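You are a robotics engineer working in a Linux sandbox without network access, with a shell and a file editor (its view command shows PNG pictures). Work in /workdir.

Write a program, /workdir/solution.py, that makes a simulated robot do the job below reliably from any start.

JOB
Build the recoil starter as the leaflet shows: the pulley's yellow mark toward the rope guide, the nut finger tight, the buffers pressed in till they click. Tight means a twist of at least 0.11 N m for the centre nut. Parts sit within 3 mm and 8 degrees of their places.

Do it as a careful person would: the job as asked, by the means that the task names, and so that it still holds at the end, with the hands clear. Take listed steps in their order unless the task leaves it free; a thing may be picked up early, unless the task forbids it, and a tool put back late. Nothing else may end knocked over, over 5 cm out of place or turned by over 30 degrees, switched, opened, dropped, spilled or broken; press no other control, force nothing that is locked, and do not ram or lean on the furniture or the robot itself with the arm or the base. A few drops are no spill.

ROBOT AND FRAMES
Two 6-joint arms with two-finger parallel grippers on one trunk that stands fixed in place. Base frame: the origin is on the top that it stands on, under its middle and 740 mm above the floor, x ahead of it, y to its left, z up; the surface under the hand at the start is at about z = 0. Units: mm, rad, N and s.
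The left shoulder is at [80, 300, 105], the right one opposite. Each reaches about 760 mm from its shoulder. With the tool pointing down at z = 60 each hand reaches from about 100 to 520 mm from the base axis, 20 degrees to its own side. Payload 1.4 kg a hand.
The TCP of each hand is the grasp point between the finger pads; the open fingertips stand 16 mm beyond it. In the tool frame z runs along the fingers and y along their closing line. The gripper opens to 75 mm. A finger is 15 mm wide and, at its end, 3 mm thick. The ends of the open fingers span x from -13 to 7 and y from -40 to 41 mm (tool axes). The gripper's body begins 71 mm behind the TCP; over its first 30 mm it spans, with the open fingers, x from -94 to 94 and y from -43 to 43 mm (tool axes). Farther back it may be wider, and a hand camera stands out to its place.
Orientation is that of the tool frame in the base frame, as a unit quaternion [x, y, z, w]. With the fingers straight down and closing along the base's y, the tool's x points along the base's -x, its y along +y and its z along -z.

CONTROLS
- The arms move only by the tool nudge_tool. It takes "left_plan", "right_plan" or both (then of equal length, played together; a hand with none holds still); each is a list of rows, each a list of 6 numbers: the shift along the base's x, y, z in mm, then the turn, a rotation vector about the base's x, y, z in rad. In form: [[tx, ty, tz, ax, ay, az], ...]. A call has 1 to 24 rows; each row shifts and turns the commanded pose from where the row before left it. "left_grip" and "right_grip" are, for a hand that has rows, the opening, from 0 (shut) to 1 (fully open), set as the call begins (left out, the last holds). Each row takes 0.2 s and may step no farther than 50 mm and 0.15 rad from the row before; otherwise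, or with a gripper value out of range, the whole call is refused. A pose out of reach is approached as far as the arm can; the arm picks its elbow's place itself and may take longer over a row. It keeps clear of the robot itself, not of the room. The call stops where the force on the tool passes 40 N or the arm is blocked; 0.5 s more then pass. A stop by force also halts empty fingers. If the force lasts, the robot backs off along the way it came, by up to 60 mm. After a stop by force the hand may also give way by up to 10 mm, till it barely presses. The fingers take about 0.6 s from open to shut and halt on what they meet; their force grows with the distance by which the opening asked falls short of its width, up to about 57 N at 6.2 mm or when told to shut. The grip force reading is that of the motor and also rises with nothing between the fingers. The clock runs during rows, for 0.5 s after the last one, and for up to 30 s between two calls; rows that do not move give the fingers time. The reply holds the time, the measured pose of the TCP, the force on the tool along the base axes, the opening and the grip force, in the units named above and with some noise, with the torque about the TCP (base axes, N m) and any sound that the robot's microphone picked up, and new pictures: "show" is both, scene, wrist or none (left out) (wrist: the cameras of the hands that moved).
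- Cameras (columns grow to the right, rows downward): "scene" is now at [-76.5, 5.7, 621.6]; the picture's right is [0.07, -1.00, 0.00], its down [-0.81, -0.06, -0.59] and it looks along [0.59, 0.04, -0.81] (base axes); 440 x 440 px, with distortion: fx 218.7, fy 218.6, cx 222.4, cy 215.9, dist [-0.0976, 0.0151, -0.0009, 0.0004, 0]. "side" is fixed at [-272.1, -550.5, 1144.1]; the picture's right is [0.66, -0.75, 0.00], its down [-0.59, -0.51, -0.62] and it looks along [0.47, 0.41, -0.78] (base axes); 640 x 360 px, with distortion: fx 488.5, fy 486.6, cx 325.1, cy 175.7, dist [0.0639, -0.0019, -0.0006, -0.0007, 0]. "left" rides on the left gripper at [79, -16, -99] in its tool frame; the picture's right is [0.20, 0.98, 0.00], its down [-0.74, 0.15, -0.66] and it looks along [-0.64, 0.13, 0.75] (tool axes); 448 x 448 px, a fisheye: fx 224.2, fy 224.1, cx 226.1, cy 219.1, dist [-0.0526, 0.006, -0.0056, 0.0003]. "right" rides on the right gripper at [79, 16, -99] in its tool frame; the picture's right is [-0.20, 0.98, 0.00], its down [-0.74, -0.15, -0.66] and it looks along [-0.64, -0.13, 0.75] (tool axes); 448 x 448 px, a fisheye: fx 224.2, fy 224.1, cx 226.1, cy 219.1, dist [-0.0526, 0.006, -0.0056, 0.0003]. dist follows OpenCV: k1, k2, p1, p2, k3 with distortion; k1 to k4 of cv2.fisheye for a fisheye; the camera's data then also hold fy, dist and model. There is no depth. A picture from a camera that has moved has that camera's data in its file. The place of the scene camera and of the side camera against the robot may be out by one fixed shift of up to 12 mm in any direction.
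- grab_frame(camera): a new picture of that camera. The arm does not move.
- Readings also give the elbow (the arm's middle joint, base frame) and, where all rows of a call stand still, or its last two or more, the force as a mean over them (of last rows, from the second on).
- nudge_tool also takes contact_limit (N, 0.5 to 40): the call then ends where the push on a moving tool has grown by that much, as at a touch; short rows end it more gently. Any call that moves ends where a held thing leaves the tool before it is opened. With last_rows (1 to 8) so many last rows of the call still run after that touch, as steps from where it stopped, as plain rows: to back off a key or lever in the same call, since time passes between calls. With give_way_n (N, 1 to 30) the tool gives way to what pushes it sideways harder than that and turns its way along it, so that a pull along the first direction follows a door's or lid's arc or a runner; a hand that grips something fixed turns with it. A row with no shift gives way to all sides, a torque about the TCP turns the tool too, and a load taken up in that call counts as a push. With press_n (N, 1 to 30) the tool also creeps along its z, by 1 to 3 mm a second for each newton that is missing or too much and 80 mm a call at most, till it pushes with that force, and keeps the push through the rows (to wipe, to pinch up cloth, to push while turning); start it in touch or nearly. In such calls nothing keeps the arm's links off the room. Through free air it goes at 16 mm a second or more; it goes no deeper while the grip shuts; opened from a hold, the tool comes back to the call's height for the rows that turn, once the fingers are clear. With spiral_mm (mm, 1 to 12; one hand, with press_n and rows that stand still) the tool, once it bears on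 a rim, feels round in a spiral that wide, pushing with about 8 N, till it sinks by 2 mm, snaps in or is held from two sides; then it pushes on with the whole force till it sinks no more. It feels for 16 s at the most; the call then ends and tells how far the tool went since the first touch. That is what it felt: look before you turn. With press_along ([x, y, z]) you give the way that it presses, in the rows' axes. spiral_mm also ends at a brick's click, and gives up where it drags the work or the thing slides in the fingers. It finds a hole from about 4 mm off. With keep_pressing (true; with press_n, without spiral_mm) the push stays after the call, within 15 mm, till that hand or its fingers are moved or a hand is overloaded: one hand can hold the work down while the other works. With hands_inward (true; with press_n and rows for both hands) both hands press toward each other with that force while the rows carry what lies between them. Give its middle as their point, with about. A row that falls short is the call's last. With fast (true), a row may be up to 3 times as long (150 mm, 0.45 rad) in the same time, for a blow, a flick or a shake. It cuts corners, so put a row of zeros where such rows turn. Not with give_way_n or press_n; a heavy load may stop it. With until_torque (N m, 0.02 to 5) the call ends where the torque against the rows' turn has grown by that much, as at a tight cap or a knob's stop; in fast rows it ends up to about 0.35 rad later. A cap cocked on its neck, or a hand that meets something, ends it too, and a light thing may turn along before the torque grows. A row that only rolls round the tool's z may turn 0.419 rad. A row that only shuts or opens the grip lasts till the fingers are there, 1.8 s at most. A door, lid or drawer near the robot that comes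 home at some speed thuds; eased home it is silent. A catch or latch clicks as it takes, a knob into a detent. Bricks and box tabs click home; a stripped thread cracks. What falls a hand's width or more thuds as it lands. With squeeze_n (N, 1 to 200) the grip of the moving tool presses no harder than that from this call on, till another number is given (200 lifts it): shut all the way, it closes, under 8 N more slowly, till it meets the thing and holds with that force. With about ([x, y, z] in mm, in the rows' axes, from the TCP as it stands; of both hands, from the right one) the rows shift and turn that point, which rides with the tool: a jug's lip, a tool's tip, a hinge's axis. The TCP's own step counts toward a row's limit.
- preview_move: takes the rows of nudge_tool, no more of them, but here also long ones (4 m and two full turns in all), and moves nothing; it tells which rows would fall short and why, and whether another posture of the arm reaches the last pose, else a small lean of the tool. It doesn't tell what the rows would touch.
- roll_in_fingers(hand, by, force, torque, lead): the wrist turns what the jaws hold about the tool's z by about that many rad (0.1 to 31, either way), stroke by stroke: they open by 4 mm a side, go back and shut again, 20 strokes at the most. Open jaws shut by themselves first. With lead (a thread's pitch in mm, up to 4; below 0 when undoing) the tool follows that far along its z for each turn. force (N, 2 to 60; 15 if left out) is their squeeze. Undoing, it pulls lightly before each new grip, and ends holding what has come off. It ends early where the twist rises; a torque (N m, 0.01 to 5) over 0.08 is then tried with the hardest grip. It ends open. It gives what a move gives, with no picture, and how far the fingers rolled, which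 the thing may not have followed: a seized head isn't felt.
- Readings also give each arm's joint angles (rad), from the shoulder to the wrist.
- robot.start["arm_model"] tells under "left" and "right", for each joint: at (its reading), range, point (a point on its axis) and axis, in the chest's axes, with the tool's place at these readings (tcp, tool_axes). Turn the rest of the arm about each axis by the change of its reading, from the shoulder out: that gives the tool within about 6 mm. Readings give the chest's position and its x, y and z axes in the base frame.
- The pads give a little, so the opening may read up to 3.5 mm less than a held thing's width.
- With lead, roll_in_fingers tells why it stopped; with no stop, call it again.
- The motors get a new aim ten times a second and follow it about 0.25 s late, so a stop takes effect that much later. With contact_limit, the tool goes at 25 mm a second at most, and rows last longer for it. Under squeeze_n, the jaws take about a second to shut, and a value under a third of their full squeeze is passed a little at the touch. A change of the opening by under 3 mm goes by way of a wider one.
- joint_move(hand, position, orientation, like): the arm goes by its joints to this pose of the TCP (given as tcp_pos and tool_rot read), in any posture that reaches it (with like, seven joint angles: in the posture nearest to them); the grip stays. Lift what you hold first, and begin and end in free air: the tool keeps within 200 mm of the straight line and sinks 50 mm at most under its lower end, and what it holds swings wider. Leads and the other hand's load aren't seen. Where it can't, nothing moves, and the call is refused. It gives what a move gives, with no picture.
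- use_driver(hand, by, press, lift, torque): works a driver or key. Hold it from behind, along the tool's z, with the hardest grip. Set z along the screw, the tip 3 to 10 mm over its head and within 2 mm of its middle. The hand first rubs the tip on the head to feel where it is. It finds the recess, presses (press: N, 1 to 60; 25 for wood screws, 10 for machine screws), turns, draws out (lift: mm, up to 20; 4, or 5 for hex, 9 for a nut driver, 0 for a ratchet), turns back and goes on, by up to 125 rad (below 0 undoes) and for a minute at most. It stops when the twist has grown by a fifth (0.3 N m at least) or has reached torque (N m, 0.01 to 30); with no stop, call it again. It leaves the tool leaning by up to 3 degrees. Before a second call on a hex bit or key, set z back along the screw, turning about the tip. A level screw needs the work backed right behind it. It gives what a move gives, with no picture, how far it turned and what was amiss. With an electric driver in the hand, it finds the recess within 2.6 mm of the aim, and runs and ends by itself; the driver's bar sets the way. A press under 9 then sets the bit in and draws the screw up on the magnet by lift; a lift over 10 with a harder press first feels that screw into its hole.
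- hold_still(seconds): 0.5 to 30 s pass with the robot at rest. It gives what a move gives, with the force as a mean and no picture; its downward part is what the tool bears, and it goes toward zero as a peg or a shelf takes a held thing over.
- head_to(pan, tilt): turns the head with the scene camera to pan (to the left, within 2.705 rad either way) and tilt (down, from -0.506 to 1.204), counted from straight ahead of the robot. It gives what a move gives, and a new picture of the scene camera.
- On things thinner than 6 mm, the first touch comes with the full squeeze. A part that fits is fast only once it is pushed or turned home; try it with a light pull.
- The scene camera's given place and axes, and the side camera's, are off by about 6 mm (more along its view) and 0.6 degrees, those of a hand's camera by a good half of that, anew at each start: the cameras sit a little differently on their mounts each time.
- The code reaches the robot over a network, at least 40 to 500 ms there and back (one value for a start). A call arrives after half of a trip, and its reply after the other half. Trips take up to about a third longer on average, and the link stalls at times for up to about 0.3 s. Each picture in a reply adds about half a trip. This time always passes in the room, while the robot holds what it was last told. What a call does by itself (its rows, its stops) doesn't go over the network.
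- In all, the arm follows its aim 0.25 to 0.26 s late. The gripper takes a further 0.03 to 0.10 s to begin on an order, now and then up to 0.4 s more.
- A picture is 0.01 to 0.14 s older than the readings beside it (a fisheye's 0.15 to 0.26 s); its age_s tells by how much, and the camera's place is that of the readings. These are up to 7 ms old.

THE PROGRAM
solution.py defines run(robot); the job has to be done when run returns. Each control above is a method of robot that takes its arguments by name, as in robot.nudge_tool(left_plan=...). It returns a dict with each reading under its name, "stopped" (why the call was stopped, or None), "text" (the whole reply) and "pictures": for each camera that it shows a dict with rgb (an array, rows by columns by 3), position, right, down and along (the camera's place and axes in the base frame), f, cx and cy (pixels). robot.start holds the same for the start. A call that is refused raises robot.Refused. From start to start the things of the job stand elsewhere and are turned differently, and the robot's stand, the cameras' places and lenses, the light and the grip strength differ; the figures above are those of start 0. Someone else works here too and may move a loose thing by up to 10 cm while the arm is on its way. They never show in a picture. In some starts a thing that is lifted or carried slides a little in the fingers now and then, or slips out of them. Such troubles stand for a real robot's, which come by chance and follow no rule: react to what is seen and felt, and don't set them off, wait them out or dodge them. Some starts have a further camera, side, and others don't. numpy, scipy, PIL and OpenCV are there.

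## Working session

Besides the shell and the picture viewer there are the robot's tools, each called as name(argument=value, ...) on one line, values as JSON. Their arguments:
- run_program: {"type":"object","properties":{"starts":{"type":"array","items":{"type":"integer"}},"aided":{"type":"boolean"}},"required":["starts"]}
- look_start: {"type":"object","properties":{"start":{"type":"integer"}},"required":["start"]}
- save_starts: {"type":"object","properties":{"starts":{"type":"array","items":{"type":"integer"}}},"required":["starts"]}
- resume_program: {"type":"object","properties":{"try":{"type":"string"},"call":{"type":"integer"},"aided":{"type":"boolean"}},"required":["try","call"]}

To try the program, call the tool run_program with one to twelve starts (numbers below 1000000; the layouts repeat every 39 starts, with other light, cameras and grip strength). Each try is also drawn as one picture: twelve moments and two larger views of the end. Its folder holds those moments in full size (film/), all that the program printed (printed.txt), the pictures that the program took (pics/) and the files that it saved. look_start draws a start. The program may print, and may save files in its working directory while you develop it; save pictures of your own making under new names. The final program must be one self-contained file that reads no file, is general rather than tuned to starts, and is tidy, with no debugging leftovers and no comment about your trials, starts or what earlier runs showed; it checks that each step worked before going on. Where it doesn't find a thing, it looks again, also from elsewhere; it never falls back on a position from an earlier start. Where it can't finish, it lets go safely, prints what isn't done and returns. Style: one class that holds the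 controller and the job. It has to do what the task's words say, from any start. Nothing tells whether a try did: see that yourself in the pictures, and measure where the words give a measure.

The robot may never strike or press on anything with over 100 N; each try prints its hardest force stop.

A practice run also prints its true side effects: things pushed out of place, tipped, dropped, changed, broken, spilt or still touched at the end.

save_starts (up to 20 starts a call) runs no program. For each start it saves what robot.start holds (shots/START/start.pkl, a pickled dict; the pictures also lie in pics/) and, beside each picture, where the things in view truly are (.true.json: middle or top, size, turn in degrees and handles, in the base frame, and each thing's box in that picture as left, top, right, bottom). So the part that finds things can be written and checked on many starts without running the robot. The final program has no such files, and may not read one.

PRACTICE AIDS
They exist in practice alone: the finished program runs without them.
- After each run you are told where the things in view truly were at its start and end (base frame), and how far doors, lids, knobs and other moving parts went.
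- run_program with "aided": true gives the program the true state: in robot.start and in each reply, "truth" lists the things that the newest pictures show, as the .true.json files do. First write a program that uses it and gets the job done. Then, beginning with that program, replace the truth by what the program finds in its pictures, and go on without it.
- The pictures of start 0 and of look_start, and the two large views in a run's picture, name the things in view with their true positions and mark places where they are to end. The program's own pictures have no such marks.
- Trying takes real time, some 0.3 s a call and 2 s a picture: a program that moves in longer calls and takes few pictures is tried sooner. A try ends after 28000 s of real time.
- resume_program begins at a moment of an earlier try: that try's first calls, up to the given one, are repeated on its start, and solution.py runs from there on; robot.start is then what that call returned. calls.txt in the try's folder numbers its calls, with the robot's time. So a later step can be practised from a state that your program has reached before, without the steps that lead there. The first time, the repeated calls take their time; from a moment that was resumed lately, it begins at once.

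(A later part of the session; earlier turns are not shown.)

run_program(starts=[312,313,314,315,316,317,318,319,320,321,322,323], aided=false)

```text
start 312: the program ran to its end; ended at 1982 s after 1144 calls; force stops 0; side effects: none; picture: runs/051_start312/film.png
truly, at the start (base frame, mm): spring cassette middle [176.0, 130.0, 6.0], turned -106.0 degrees; spring cover disc middle [292.0, 203.0, 19.0], turned -60.0 degrees; rope pulley middle [407.0, 304.0, 13.0], turned 180.0 degrees; pawl middle [208.0, 5.0, 4.0], turned -99.0 degrees; pawl middle [173.0, -7.0, 4.0], turned 96.0 degrees; friction bush middle [490.0, 20.0, 5.0], turned 124.0 degrees; pawl retainer middle [290.0, 344.0, 6.0], turned 61.0 degrees; rope guide middle [432.0, 173.0, 9.0], turned -143.0 degrees; air baffle middle [439.0, -154.0, 8.0], turned -81.0 degrees; centre nut middle [380.0, -323.0, 6.0], turned -130.0 degrees; corner buffer middle [443.0, 36.0, 11.0], turned 110.0 degrees; corner buffer middle [359.0, -116.0, 9.0], turned -29.0 degrees; corner buffer middle [508.0, 82.0, 11.0], turned 66.0 degrees; corner buffer middle [433.0, -21.0, 11.0], turned 104.0 degrees; shim board middle [292.0, 203.0, 9.0], turned -60.0 degrees; starter parts board middle [249.0, -227.0, 12.0], turned -95.0 degrees
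truly, at the end (base frame, mm): spring cassette middle [340.0, 37.0, 28.0], turned -91.0 degrees; spring cover disc middle [340.0, 40.0, 34.0], turned -17.0 degrees; rope pulley middle [340.0, 40.0, 48.0], turned -89.0 degrees; pawl middle [346.0, 24.0, 58.0], turned -88.0 degrees; pawl middle [334.0, 57.0, 58.0], turned 89.0 degrees; friction bush middle [340.0, 40.0, 62.0], turned 143.0 degrees; pawl retainer middle [340.0, 40.0, 73.0], turned 34.0 degrees; rope guide middle [276.0, 40.0, 43.0], turned 90.0 degrees; air baffle middle [339.0, 40.0, 60.0], turned -90.0 degrees; centre nut middle [340.0, 40.0, 85.0], turned -78.0 degrees; corner buffer middle [288.0, 92.0, 56.0], turned 97.0 degrees; corner buffer middle [392.0, 92.0, 56.0], turned -31.0 degrees; corner buffer middle [288.0, -12.0, 56.0], turned 176.0 degrees; corner buffer middle [392.0, -12.0, 56.0], turned 158.0 degrees; cylinder barrel middle [255.0, -428.0, 30.0], turned -90.0 degrees; new piston middle [250.0, -520.0, 18.0], turned -90.0 degrees

start 313: the program ran to its end; ended at 2234 s after 1273 calls; force stops 0; side effects: none; picture: runs/051_start313/film.png
truly, at the start (base frame, mm): spring cassette middle [407.0, 71.0, 6.0], turned 119.0 degrees; spring cover disc middle [230.0, 34.0, 19.0], turned -83.0 degrees; rope pulley middle [546.0, 136.0, 13.0], turned -102.0 degrees; pawl middle [128.0, -213.0, 4.0], turned -83.0 degrees; pawl middle [136.0, -118.0, 4.0], turned 92.0 degrees; friction bush middle [369.0, -360.0, 7.0], turned -106.0 degrees; pawl retainer middle [336.0, 211.0, 6.0], turned -176.0 degrees; rope guide middle [254.0, 154.0, 9.0], turned 104.0 degrees; air baffle middle [437.0, -356.0, 8.0], turned 93.0 degrees; centre nut middle [459.0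, -184.0, 6.0], turned -116.0 degrees; corner buffer middle [507.0, -191.0, 11.0], turned -135.0 degrees; corner buffer middle [460.0, -87.0, 11.0], turned -54.0 degrees; corner buffer middle [221.0, -236.0, 11.0], turned -9.0 degrees; corner buffer middle [116.0, -496.0, 11.0], turned 31.0 degrees; starter parts board middle [275.0, -385.0, 12.0], turned -90.0 degrees; starter leaflet middle [639.0, -150.0, 133.0], turned -88.0 degrees
truly, at the end (base frame, mm): spring cassette middle [340.0, -163.0, 28.0], turned -90.0 degrees; spring cover disc middle [340.0, -160.0, 34.0], turned -131.0 degrees; rope pulley middle [340.0, -160.0, 48.0], turned -90.0 degrees; pawl middle [335.0, -143.0, 58.0], turned 90.0 degrees; pawl middle [346.0, -176.0, 58.0], turned -86.0 degrees; friction bush middle [340.0, -160.0, 62.0], turned 175.0 degrees; pawl retainer middle [340.0, -160.0, 73.0], turned -161.0 degrees; rope guide middle [276.0, -160.0, 43.0], turned 88.0 degrees; air baffle middle [340.0, -160.0, 60.0], turned 90.0 degrees; centre nut middle [340.0, -160.0, 85.0], turned -133.0 degrees; corner buffer middle [392.0, -108.0, 56.0], turned 95.0 degrees; corner buffer middle [288.0, -108.0, 56.0], turned 164.0 degrees; corner buffer middle [288.0, -212.0, 56.0], turned -162.0 degrees; corner buffer middle [392.0, -212.0, 56.0], turned 34.0 degrees; starter parts board middle [275.0, -385.0, 12.0], turned -90.0 degrees; cylinder barrel middle [255.0, -628.0, 30.0], turned -90.0 degrees

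start 314: the program ran to its end; ended at 1988 s after 1227 calls; force stops 0; side effects: none; picture: runs/051_start314/film.png
truly, at the start (base frame, mm): spring cassette middle [480.0, 109.0, 6.0], turned 142.0 degrees; spring cover disc middle [287.0, 204.0, 19.0], turned -67.0 degrees; rope pulley middle [291.0, 407.0, 13.0], turned 66.0 degrees; pawl middle [360.0, -116.0, 4.0], turned -68.0 degrees; pawl middle [138.0, -46.0, 4.0], turned -142.0 degrees; friction bush middle [365.0, -333.0, 5.0], turned 92.0 degrees; pawl retainer middle [136.0, 67.0, 6.0], turned 86.0 degrees; rope guide middle [161.0, 248.0, 9.0], turned -21.0 degrees; air baffle middle [456.0, -302.0, 8.0], turned -65.0 degrees; centre nut middle [229.0, 16.0, 6.0], turned 39.0 degrees; corner buffer middle [68.0, -87.0, 11.0], turned 71.0 degrees; corner buffer middle [200.0, -165.0, 11.0], turned 112.0 degrees; corner buffer middle [158.0, -232.0, 11.0], turned 125.0 degrees; corner buffer middle [500.0, -96.0, 11.0], turned 86.0 degrees; shim board middle [287.0, 204.0, 9.0], turned -67.0 degrees; base gasket middle [450.0, -460.0, 19.0], turned -90.0 degrees
truly, at the end (base frame, mm): spring cassette middle [340.0, 36.0, 28.0], turned -91.0 degrees; spring cover disc middle [340.0, 40.0, 34.0], turned -35.0 degrees; rope pulley middle [340.0, 40.0, 48.0], turned -90.0 degrees; pawl middle [334.0, 57.0, 58.0], turned 88.0 degrees; friction bush middle [340.0, 40.0, 62.0], turned 106.0 degrees; pawl retainer middle [340.0, 41.0, 73.0], turned -169.0 degrees; rope guide middle [276.0, 40.0, 43.0], turned -91.0 degrees; air baffle middle [340.0, 40.0, 60.0], turned 0.0 degrees; centre nut middle [340.0, 40.0, 85.0], turned -116.0 degrees; corner buffer middle [392.0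, 92.0, 56.0], turned 131.0 degrees; corner buffer middle [392.0, -12.0, 56.0], turned 21.0 degrees; corner buffer middle [288.0, 92.0, 56.0], turned -35.0 degrees; corner buffer middle [288.0, -12.0, 56.0], turned 120.0 degrees; cylinder barrel middle [255.0, -428.0, 30.0], turned -90.0 degrees; new piston middle [250.0, -520.0, 18.0], turned -90.0 degrees; cylinder head middle [345.0, -515.0, 11.0], turned -90.0 degrees

start 315: the program ran to its end; ended at 2361 s after 1415 calls; force stops 0; side effects: none; picture: runs/051_start315/film.png
truly, at the start (base frame, mm): spring cassette middle [291.0, 648.0, 6.0], turned -3.0 degrees; spring cover disc middle [324.0, 516.0, 19.0], turned -70.0 degrees; rope pulley middle [445.0, 533.0, 13.0], turned 115.0 degrees; pawl middle [119.0, 85.0, 4.0], turned -24.0 degrees; pawl middle [136.0, 254.0, 4.0], turned 148.0 degrees; friction bush middle [254.0, 1.0, 9.0], turned -177.0 degrees; pawl retainer middle [91.0, 487.0, 6.0], turned 74.0 degrees; rope guide middle [225.0, 577.0, 9.0], turned 7.0 degrees; air baffle middle [507.0, 14.0, 8.0], turned -101.0 degrees; centre nut middle [344.0, -29.0, 6.0], turned -90.0 degrees; corner buffer middle [283.0, 438.0, 11.0], turned -52.0 degrees; corner buffer middle [197.0, 383.0, 11.0], turned -166.0 degrees; corner buffer middle [446.0, 245.0, 11.0], turned -140.0 degrees; corner buffer middle [180.0, 208.0, 11.0], turned -99.0 degrees; copper head gasket middle [450.0, -250.0, 19.0], turned -90.0 degrees; cylinder head middle [345.0, -215.0, 11.0], turned -90.0 degrees
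truly, at the end (base frame, mm): spring cassette middle [340.0, 337.0, 28.0], turned -91.0 degrees; spring cover disc middle [340.0, 340.0, 34.0], turned -172.0 degrees; rope pulley middle [340.0, 340.0, 48.0], turned -89.0 degrees; pawl middle [346.0, 323.0, 58.0], turned -88.0 degrees; pawl middle [334.0, 357.0, 58.0], turned 93.0 degrees; friction bush middle [340.0, 340.0, 62.0], turned 7.0 degrees; pawl retainer middle [340.0, 340.0, 73.0], turned -105.0 degrees; rope guide middle [276.0, 340.0, 43.0], turned 90.0 degrees; air baffle middle [339.0, 340.0, 60.0], turned 0.0 degrees; centre nut middle [340.0, 340.0, 85.0], turned 76.0 degrees; corner buffer middle [392.0, 288.0, 56.0], turned 107.0 degrees; corner buffer middle [288.0, 288.0, 56.0], turned -1.0 degrees; corner buffer middle [288.0, 392.0, 56.0], turned 67.0 degrees; corner buffer middle [392.0, 392.0, 56.0], turned -151.0 degrees; piston pin middle [245.0, -292.0, 16.0], turned -90.0 degrees; pin rest middle [245.0, -292.0, 6.0], turned -90.0 degrees

start 316: the program ran to its end; ended at 1814 s after 1075 calls; force stops 0; side effects: none; picture: runs/051_start316/film.png
truly, at the start (base frame, mm): spring cassette middle [530.0, 226.0, 6.0], turned 73.0 degrees; spring cover disc middle [244.0, 136.0, 19.0], turned -108.0 degrees; rope pulley middle [361.0, 249.0, 13.0], turned -88.0 degrees; pawl middle [483.0, -163.0, 4.0], turned 28.0 degrees; pawl middle [465.0, -288.0, 4.0], turned 23.0 degrees; friction bush middle [179.0, -310.0, 5.0], turned 16.0 degrees; pawl retainer middle [371.0, 123.0, 6.0], turned -74.0 degrees; rope guide middle [467.0, 177.0, 9.0], turned 138.0 degrees; air baffle middle [466.0, -388.0, 8.0], turned 2.0 degrees; centre nut middle [236.0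, -21.0, 6.0], turned 163.0 degrees; corner buffer middle [220.0, 50.0, 11.0], turned 157.0 degrees; corner buffer middle [176.0, -383.0, 11.0], turned -76.0 degrees; corner buffer middle [218.0, -118.0, 11.0], turned 26.0 degrees; corner buffer middle [300.0, -165.0, 11.0], turned 68.0 degrees; starter parts board middle [275.0, -285.0, 12.0], turned -90.0 degrees; shim board middle [244.0, 136.0, 9.0], turned -108.0 degrees
truly, at the end (base frame, mm): spring cassette middle [340.0, -63.0, 28.0], turned -89.0 degrees; spring cover disc middle [340.0, -60.0, 34.0], turned 84.0 degrees; rope pulley middle [340.0, -60.0, 48.0], turned -88.0 degrees; pawl middle [346.0, -76.0, 58.0], turned -86.0 degrees; pawl middle [334.0, -43.0, 58.0], turned 93.0 degrees; friction bush middle [340.0, -60.0, 62.0], turned -1.0 degrees; pawl retainer middle [340.0, -60.0, 73.0], turned -96.0 degrees; rope guide middle [276.0, -60.0, 43.0], turned 90.0 degrees; air baffle middle [340.0, -59.0, 60.0], turned 90.0 degrees; centre nut middle [340.0, -60.0, 85.0], turned 153.0 degrees; corner buffer middle [392.0, -112.0, 56.0], turned -73.0 degrees; corner buffer middle [288.0, -8.0, 56.0], turned -162.0 degrees; corner buffer middle [392.0, -8.0, 56.0], turned 27.0 degrees; corner buffer middle [288.0, -112.0, 56.0], turned -83.0 degrees; cylinder barrel middle [255.0, -528.0, 30.0], turned -90.0 degrees; starter parts board middle [275.0, -285.0, 12.0], turned -90.0 degrees

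start 317: the program ran to its end; ended at 2235 s after 1142 calls; force stops 0; side effects: none; picture: runs/051_start317/film.png
truly, at the start (base frame, mm): spring cassette middle [146.0, 133.0, 6.0], turned -23.0 degrees; spring cover disc middle [277.0, 97.0, 19.0], turned -90.0 degrees; rope pulley middle [390.0, 135.0, 13.0], turned -101.0 degrees; pawl middle [463.0, -152.0, 4.0], turned 61.0 degrees; pawl middle [443.0, -37.0, 4.0], turned -136.0 degrees; friction bush middle [210.0, -84.0, 5.0], turned -81.0 degrees; pawl retainer middle [144.0, -116.0, 6.0], turned -120.0 degrees; rope guide middle [437.0, 257.0, 9.0], turned 120.0 degrees; air baffle middle [442.0, -265.0, 8.0], turned -89.0 degrees; centre nut middle [166.0, -208.0, 6.0], turned -84.0 degrees; corner buffer middle [502.0, 60.0, 11.0], turned 83.0 degrees; corner buffer middle [198.0, 29.0, 11.0], turned 163.0 degrees; corner buffer middle [170.0, -12.0, 11.0], turned -89.0 degrees; corner buffer middle [28.0, -154.0, 11.0], turned 38.0 degrees; starter parts board middle [275.0, -285.0, 12.0], turned -90.0 degrees; shim board middle [277.0, 97.0, 9.0], turned -90.0 degrees
truly, at the end (base frame, mm): spring cassette middle [340.0, -64.0, 28.0], turned -90.0 degrees; spring cover disc middle [340.0, -60.0, 34.0], turned -103.0 degrees; rope pulley middle [340.0, -60.0, 48.0], turned -92.0 degrees; pawl middle [345.0, -76.0, 58.0], turned -88.0 degrees; pawl middle [335.0, -42.0, 58.0], turned 90.0 degrees; friction bush middle [340.0, -60.0, 62.0], turned 77.0 degrees; pawl retainer middle [340.0, -61.0, 73.0], turned -40.0 degrees; rope guide middle [276.0, -60.0, 43.0], turned 90.0 degrees; air baffle middle [340.0, -60.0, 60.0], turned -90.0 degrees; centre nut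 middle [340.0, -60.0, 85.0], turned -90.0 degrees; corner buffer middle [288.0, -8.0, 56.0], turned -101.0 degrees; corner buffer middle [288.0, -112.0, 56.0], turned -125.0 degrees; corner buffer middle [392.0, -112.0, 56.0], turned 90.0 degrees; corner buffer middle [392.0, -8.0, 56.0], turned 5.0 degrees; cylinder barrel middle [255.0, -528.0, 30.0], turned -90.0 degrees; starter parts board middle [275.0, -285.0, 12.0], turned -90.0 degrees

start 318: the program ran to its end; ended at 2048 s after 1159 calls; force stops 0; side effects: none; picture: runs/051_start318/film.png
truly, at the start (base frame, mm): spring cassette middle [397.0, 282.0, 6.0], turned 149.0 degrees; spring cover disc middle [112.0, 13.0, 19.0], turned -110.0 degrees; rope pulley middle [413.0, -79.0, 13.0], turned 4.0 degrees; pawl middle [168.0, -132.0, 4.0], turned 116.0 degrees; pawl middle [397.0, 4.0, 4.0], turned -55.0 degrees; friction bush middle [312.0, -282.0, 8.0], turned -58.0 degrees; pawl retainer middle [349.0, 47.0, 6.0], turned 98.0 degrees; rope guide middle [351.0, 182.0, 9.0], turned -137.0 degrees; air baffle middle [370.0, -291.0, 8.0], turned -85.0 degrees; centre nut middle [409.0, -184.0, 6.0], turned -156.0 degrees; corner buffer middle [170.0, -186.0, 11.0], turned 175.0 degrees; corner buffer middle [179.0, -478.0, 11.0], turned -174.0 degrees; corner buffer middle [221.0, -203.0, 18.0], turned 127.0 degrees; corner buffer middle [179.0, -70.0, 11.0], turned 137.0 degrees; starter parts board middle [225.0, -335.0, 12.0], turned -90.0 degrees; starter leaflet middle [588.0, -92.0, 133.0], turned -89.0 degrees
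truly, at the end (base frame, mm): spring cassette middle [290.0, -114.0, 28.0], turned -90.0 degrees; spring cover disc middle [290.0, -110.0, 34.0], turned 126.0 degrees; rope pulley middle [290.0, -110.0, 48.0], turned -92.0 degrees; pawl middle [285.0, -93.0, 58.0], turned 89.0 degrees; pawl middle [296.0, -127.0, 58.0], turned -91.0 degrees; friction bush middle [290.0, -110.0, 62.0], turned 36.0 degrees; pawl retainer middle [290.0, -110.0, 73.0], turned -126.0 degrees; rope guide middle [226.0, -110.0, 43.0], turned 91.0 degrees; air baffle middle [290.0, -110.0, 60.0], turned -89.0 degrees; centre nut middle [290.0, -110.0, 85.0], turned 167.0 degrees; corner buffer middle [238.0, -162.0, 56.0], turned -14.0 degrees; corner buffer middle [238.0, -58.0, 56.0], turned -80.0 degrees; corner buffer middle [342.0, -162.0, 56.0], turned 170.0 degrees; corner buffer middle [342.0, -58.0, 56.0], turned 124.0 degrees; starter parts board middle [225.0, -335.0, 12.0], turned -90.0 degrees; cylinder barrel middle [205.0, -578.0, 30.0], turned -90.0 degrees

start 319: the program ran to its end; ended at 2398 s after 1275 calls; force stops 0; side effects: none; picture: runs/051_start319/film.png
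truly, at the start (base frame, mm): spring cassette middle [225.0, 172.0, 6.0], turned -132.0 degrees; spring cover disc middle [315.0, -7.0, 19.0], turned -76.0 degrees; rope pulley middle [340.0, 155.0, 13.0], turned 34.0 degrees; pawl middle [154.0, -194.0, 4.0], turned 69.0 degrees; pawl middle [119.0, -462.0, 4.0], turned 54.0 degrees; friction bush middle [135.0, -317.0, 5.0], turned -140.0 degrees; pawl retainer middle [444.0, 28.0, 6.0], turned 36.0 degrees; rope guide middle [377.0, -352.0, 9.0], turned 40.0 degrees; air baffle middle [465.0, -476.0, 8.0], turned 72.0 degrees; centre nut middle [343.0, -432.0, 6.0], turned -171.0 degrees; corner buffer middle [476.0, -103.0, 11.0], turned -4.0 degrees; corner buffer middle [381.0, -259.0, 11.0], turned 156.0 degrees; corner buffer middle [168.0, -59.0, 11.0], turned 29.0 degrees; corner buffer middle [479.0, -177.0, 11.0], turned 8.0 degrees; starter parts board middle [229.0, -383.0, 12.0], turned -83.0 degrees; starter leaflet middle [633.0, -119.0, 133.0], turned -87.0 degrees
truly, at the end (base frame, mm): spring cassette middle [341.0, -163.0, 28.0], turned -89.0 degrees; spring cover disc middle [340.0, -160.0, 34.0], turned 108.0 degrees; rope pulley middle [340.0, -160.0, 48.0], turned -90.0 degrees; pawl middle [334.0, -144.0, 58.0], turned 90.0 degrees; pawl middle [345.0, -176.0, 58.0], turned -88.0 degrees; friction bush middle [340.0, -160.0, 62.0], turned 67.0 degrees; pawl retainer middle [340.0, -160.0, 73.0], turned -83.0 degrees; rope guide middle [276.0, -160.0, 43.0], turned 89.0 degrees; air baffle middle [340.0, -159.0, 60.0], turned 90.0 degrees; centre nut middle [340.0, -160.0, 85.0], turned 150.0 degrees; corner buffer middle [392.0, -212.0, 56.0], turned -11.0 degrees; corner buffer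 middle [392.0, -108.0, 56.0], turned 26.0 degrees; corner buffer middle [288.0, -212.0, 56.0], turned -138.0 degrees; corner buffer middle [288.0, -108.0, 56.0], turned -125.0 degrees; starter parts board middle [229.0, -383.0, 12.0], turned -83.0 degrees; cylinder barrel middle [255.0, -628.0, 30.0], turned -90.0 degrees

start 320: the program ran to its end; ended at 2423 s after 1275 calls; force stops 0; side effects: none; picture: runs/051_start320/film.png
truly, at the start (base frame, mm): spring cassette middle [465.0, 283.0, 6.0], turned -158.0 degrees; spring cover disc middle [293.0, 204.0, 19.0], turned -62.0 degrees; rope pulley middle [395.0, 388.0, 13.0], turned 80.0 degrees; pawl middle [461.0, 78.0, 4.0], turned -119.0 degrees; pawl middle [372.0, -72.0, 4.0], turned -151.0 degrees; friction bush middle [160.0, 53.0, 5.0], turned -47.0 degrees; pawl retainer middle [49.0, 98.0, 6.0], turned -125.0 degrees; rope guide middle [183.0, 139.0, 9.0], turned 150.0 degrees; air baffle middle [426.0, -190.0, 8.0], turned -93.0 degrees; centre nut middle [425.0, -103.0, 6.0], turned 128.0 degrees; corner buffer middle [127.0, -20.0, 11.0], turned -163.0 degrees; corner buffer middle [177.0, 97.0, 11.0], turned -63.0 degrees; corner buffer middle [398.0, -306.0, 11.0], turned -6.0 degrees; corner buffer middle [155.0, -114.0, 11.0], turned 150.0 degrees; shim board middle [293.0, 204.0, 9.0], turned -62.0 degrees; base gasket middle [450.0, -460.0, 19.0], turned -90.0 degrees
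truly, at the end (base frame, mm): spring cassette middle [340.0, 36.0, 28.0], turned -90.0 degrees; spring cover disc middle [340.0, 40.0, 34.0], turned -32.0 degrees; rope pulley middle [340.0, 40.0, 48.0], turned -92.0 degrees; pawl middle [345.0, 23.0, 58.0], turned -91.0 degrees; pawl middle [334.0, 57.0, 58.0], turned 88.0 degrees; friction bush middle [340.0, 40.0, 62.0], turned -25.0 degrees; pawl retainer middle [340.0, 40.0, 73.0], turned -63.0 degrees; rope guide middle [276.0, 40.0, 43.0], turned 91.0 degrees; air baffle middle [340.0, 40.0, 60.0], turned -90.0 degrees; centre nut middle [340.0, 40.0, 85.0], turned -74.0 degrees; corner buffer middle [392.0, 92.0, 56.0], turned 19.0 degrees; corner buffer middle [288.0, 92.0, 56.0], turned 100.0 degrees; corner buffer middle [392.0, -12.0, 56.0], turned 4.0 degrees; corner buffer middle [288.0, -12.0, 56.0], turned -151.0 degrees; cylinder barrel middle [255.0, -428.0, 30.0], turned -90.0 degrees; new piston middle [250.0, -520.0, 18.0], turned -90.0 degrees

start 321: the program ran to its end; ended at 2438 s after 1218 calls; force stops 0; side effects: none; picture: runs/051_start321/film.png
truly, at the start (base frame, mm): spring cassette middle [82.0, -116.0, 6.0], turned 23.0 degrees; spring cover disc middle [357.0, 12.0, 19.0], turned -95.0 degrees; rope pulley middle [129.0, 152.0, 13.0], turned 115.0 degrees; pawl middle [360.0, -312.0, 4.0], turned -21.0 degrees; pawl middle [190.0, -272.0, 4.0], turned -43.0 degrees; friction bush middle [295.0, -277.0, 5.0], turned 68.0 degrees; pawl retainer middle [432.0, 194.0, 6.0], turned 136.0 degrees; rope guide middle [188.0, -47.0, 9.0], turned -156.0 degrees; air baffle middle [440.0, -425.0, 8.0], turned -102.0 degrees; centre nut middle [366.0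, -391.0, 6.0], turned 100.0 degrees; corner buffer middle [487.0, -141.0, 11.0], turned -118.0 degrees; corner buffer middle [149.0, -162.0, 11.0], turned -61.0 degrees; corner buffer middle [100.0, -474.0, 11.0], turned -59.0 degrees; corner buffer middle [189.0, -164.0, 11.0], turned 13.0 degrees; starter parts board middle [275.0, -385.0, 12.0], turned -90.0 degrees; starter leaflet middle [638.0, -160.0, 133.0], turned -90.0 degrees
truly, at the end (base frame, mm): spring cassette middle [340.0, -164.0, 28.0], turned -89.0 degrees; spring cover disc middle [340.0, -160.0, 34.0], turned 43.0 degrees; rope pulley middle [340.0, -160.0, 48.0], turned -91.0 degrees; pawl middle [345.0, -177.0, 58.0], turned -87.0 degrees; pawl middle [334.0, -144.0, 58.0], turned 91.0 degrees; friction bush middle [340.0, -160.0, 62.0], turned 78.0 degrees; pawl retainer middle [340.0, -160.0, 73.0], turned 50.0 degrees; rope guide middle [276.0, -160.0, 43.0], turned -91.0 degrees; air baffle middle [340.0, -160.0, 60.0], turned -89.0 degrees; centre nut middle [340.0, -160.0, 85.0], turned -17.0 degrees; corner buffer middle [288.0, -108.0, 56.0], turned 103.0 degrees; corner buffer middle [392.0, -108.0, 56.0], turned -45.0 degrees; corner buffer middle [288.0, -212.0, 56.0], turned 30.0 degrees; corner buffer middle [392.0, -212.0, 56.0], turned -136.0 degrees; starter parts board middle [275.0, -385.0, 12.0], turned -90.0 degrees; cylinder barrel middle [255.0, -628.0, 30.0], turned -90.0 degrees

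start 322: the program ran to its end; ended at 2313 s after 1247 calls; force stops 0; side effects: none; picture: runs/051_start322/film.png
truly, at the start (base frame, mm): spring cassette middle [405.0, 342.0, 6.0], turned 111.0 degrees; spring cover disc middle [198.0, 302.0, 19.0], turned -113.0 degrees; rope pulley middle [377.0, 446.0, 13.0], turned 97.0 degrees; pawl middle [148.0, 132.0, 4.0], turned 146.0 degrees; pawl middle [182.0, 52.0, 4.0], turned 178.0 degrees; friction bush middle [137.0, -30.0, 5.0], turned 73.0 degrees; pawl retainer middle [195.0, 458.0, 6.0], turned -25.0 degrees; rope guide middle [436.0, 247.0, 9.0], turned -8.0 degrees; air baffle middle [398.0, -117.0, 8.0], turned -82.0 degrees; centre nut middle [316.0, -131.0, 6.0], turned 111.0 degrees; corner buffer middle [62.0, -118.0, 11.0], turned -158.0 degrees; corner buffer middle [396.0, 251.0, 11.0], turned 162.0 degrees; corner buffer middle [455.0, 144.0, 11.0], turned 124.0 degrees; corner buffer middle [270.0, 39.0, 11.0], turned -135.0 degrees; base gasket middle [400.0, -360.0, 19.0], turned -90.0 degrees; gasket board middle [400.0, -405.0, 9.0], turned -90.0 degrees
truly, at the end (base frame, mm): spring cassette middle [290.0, 136.0, 28.0], turned -91.0 degrees; spring cover disc middle [290.0, 140.0, 34.0], turned 81.0 degrees; rope pulley middle [290.0, 140.0, 48.0], turned -90.0 degrees; pawl middle [285.0, 157.0, 58.0], turned 90.0 degrees; pawl middle [297.0, 123.0, 58.0], turned -89.0 degrees; friction bush middle [290.0, 140.0, 62.0], turned 113.0 degrees; pawl retainer middle [290.0, 141.0, 73.0], turned 149.0 degrees; rope guide middle [226.0, 140.0, 43.0], turned -89.0 degrees; air baffle middle [290.0, 141.0, 60.0], turned 0.0 degrees; centre nut middle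 [290.0, 140.0, 85.0], turned 79.0 degrees; corner buffer middle [342.0, 88.0, 56.0], turned 60.0 degrees; corner buffer middle [238.0, 88.0, 56.0], turned -31.0 degrees; corner buffer middle [238.0, 192.0, 56.0], turned -75.0 degrees; corner buffer middle [342.0, 192.0, 56.0], turned 9.0 degrees; new piston middle [200.0, -420.0, 18.0], turned -90.0 degrees; piston pin middle [195.0, -492.0, 16.0], turned -90.0 degrees

start 323: the program ran to its end; ended at 2452 s after 1317 calls; force stops 0; side effects: none; picture: runs/051_start323/film.png
truly, at the start (base frame, mm): spring cassette middle [473.0, 167.0, 6.0], turned -113.0 degrees; spring cover disc middle [187.0, 249.0, 19.0], turned -103.0 degrees; rope pulley middle [368.0, 411.0, 13.0], turned 67.0 degrees; pawl middle [466.0, 230.0, 4.0], turned 13.0 degrees; pawl middle [161.0, -22.0, 4.0], turned 54.0 degrees; friction bush middle [497.0, -37.0, 5.0], turned 142.0 degrees; pawl retainer middle [304.0, 564.0, 6.0], turned -77.0 degrees; rope guide middle [442.0, 296.0, 9.0], turned -141.0 degrees; air baffle middle [451.0, -77.0, 13.0], turned -84.0 degrees; centre nut middle [194.0, 17.0, 6.0], turned -113.0 degrees; corner buffer middle [449.0, 67.0, 11.0], turned 109.0 degrees; corner buffer middle [76.0, -137.0, 11.0], turned 165.0 degrees; corner buffer middle [389.0, -189.0, 11.0], turned 144.0 degrees; corner buffer middle [203.0, 66.0, 11.0], turned -149.0 degrees; base gasket middle [450.0, -360.0, 19.0], turned -90.0 degrees; gasket board middle [450.0, -405.0, 9.0], turned -90.0 degrees
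truly, at the end (base frame, mm): spring cassette middle [340.0, 137.0, 28.0], turned -91.0 degrees; spring cover disc middle [340.0, 140.0, 34.0], turned -44.0 degrees; rope pulley middle [340.0, 140.0, 48.0], turned -93.0 degrees; pawl middle [334.0, 157.0, 58.0], turned 87.0 degrees; pawl middle [344.0, 123.0, 58.0], turned -92.0 degrees; pawl retainer middle [340.0, 141.0, 73.0], turned 158.0 degrees; rope guide middle [276.0, 140.0, 43.0], turned -90.0 degrees; air baffle middle [340.0, 140.0, 60.0], turned -90.0 degrees; centre nut middle [340.0, 140.0, 85.0], turned -138.0 degrees; corner buffer middle [288.0, 88.0, 56.0], turned -95.0 degrees; corner buffer middle [392.0, 192.0, 56.0], turned -153.0 degrees; corner buffer middle [392.0, 88.0, 56.0], turned -131.0 degrees; corner buffer middle [288.0, 192.0, 56.0], turned 34.0 degrees; new piston middle [250.0, -420.0, 18.0], turned -90.0 degrees; piston pin middle [245.0, -492.0, 16.0], turned -90.0 degrees; cylinder barrel middle [255.0, -328.0, 30.0], turned -90.0 degrees
```

```bash
cd /workdir; md5sum solution.py; ls runs | tail -15
```

```text
4f8320e491cd3a2085151545be0440e4  solution.py
050_start309
050_start310
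050_start311
051_start312
051_start313
051_start314
051_start315
051_start316
051_start317
051_start318
051_start319
051_start320
051_start321
051_start322
051_start323
```

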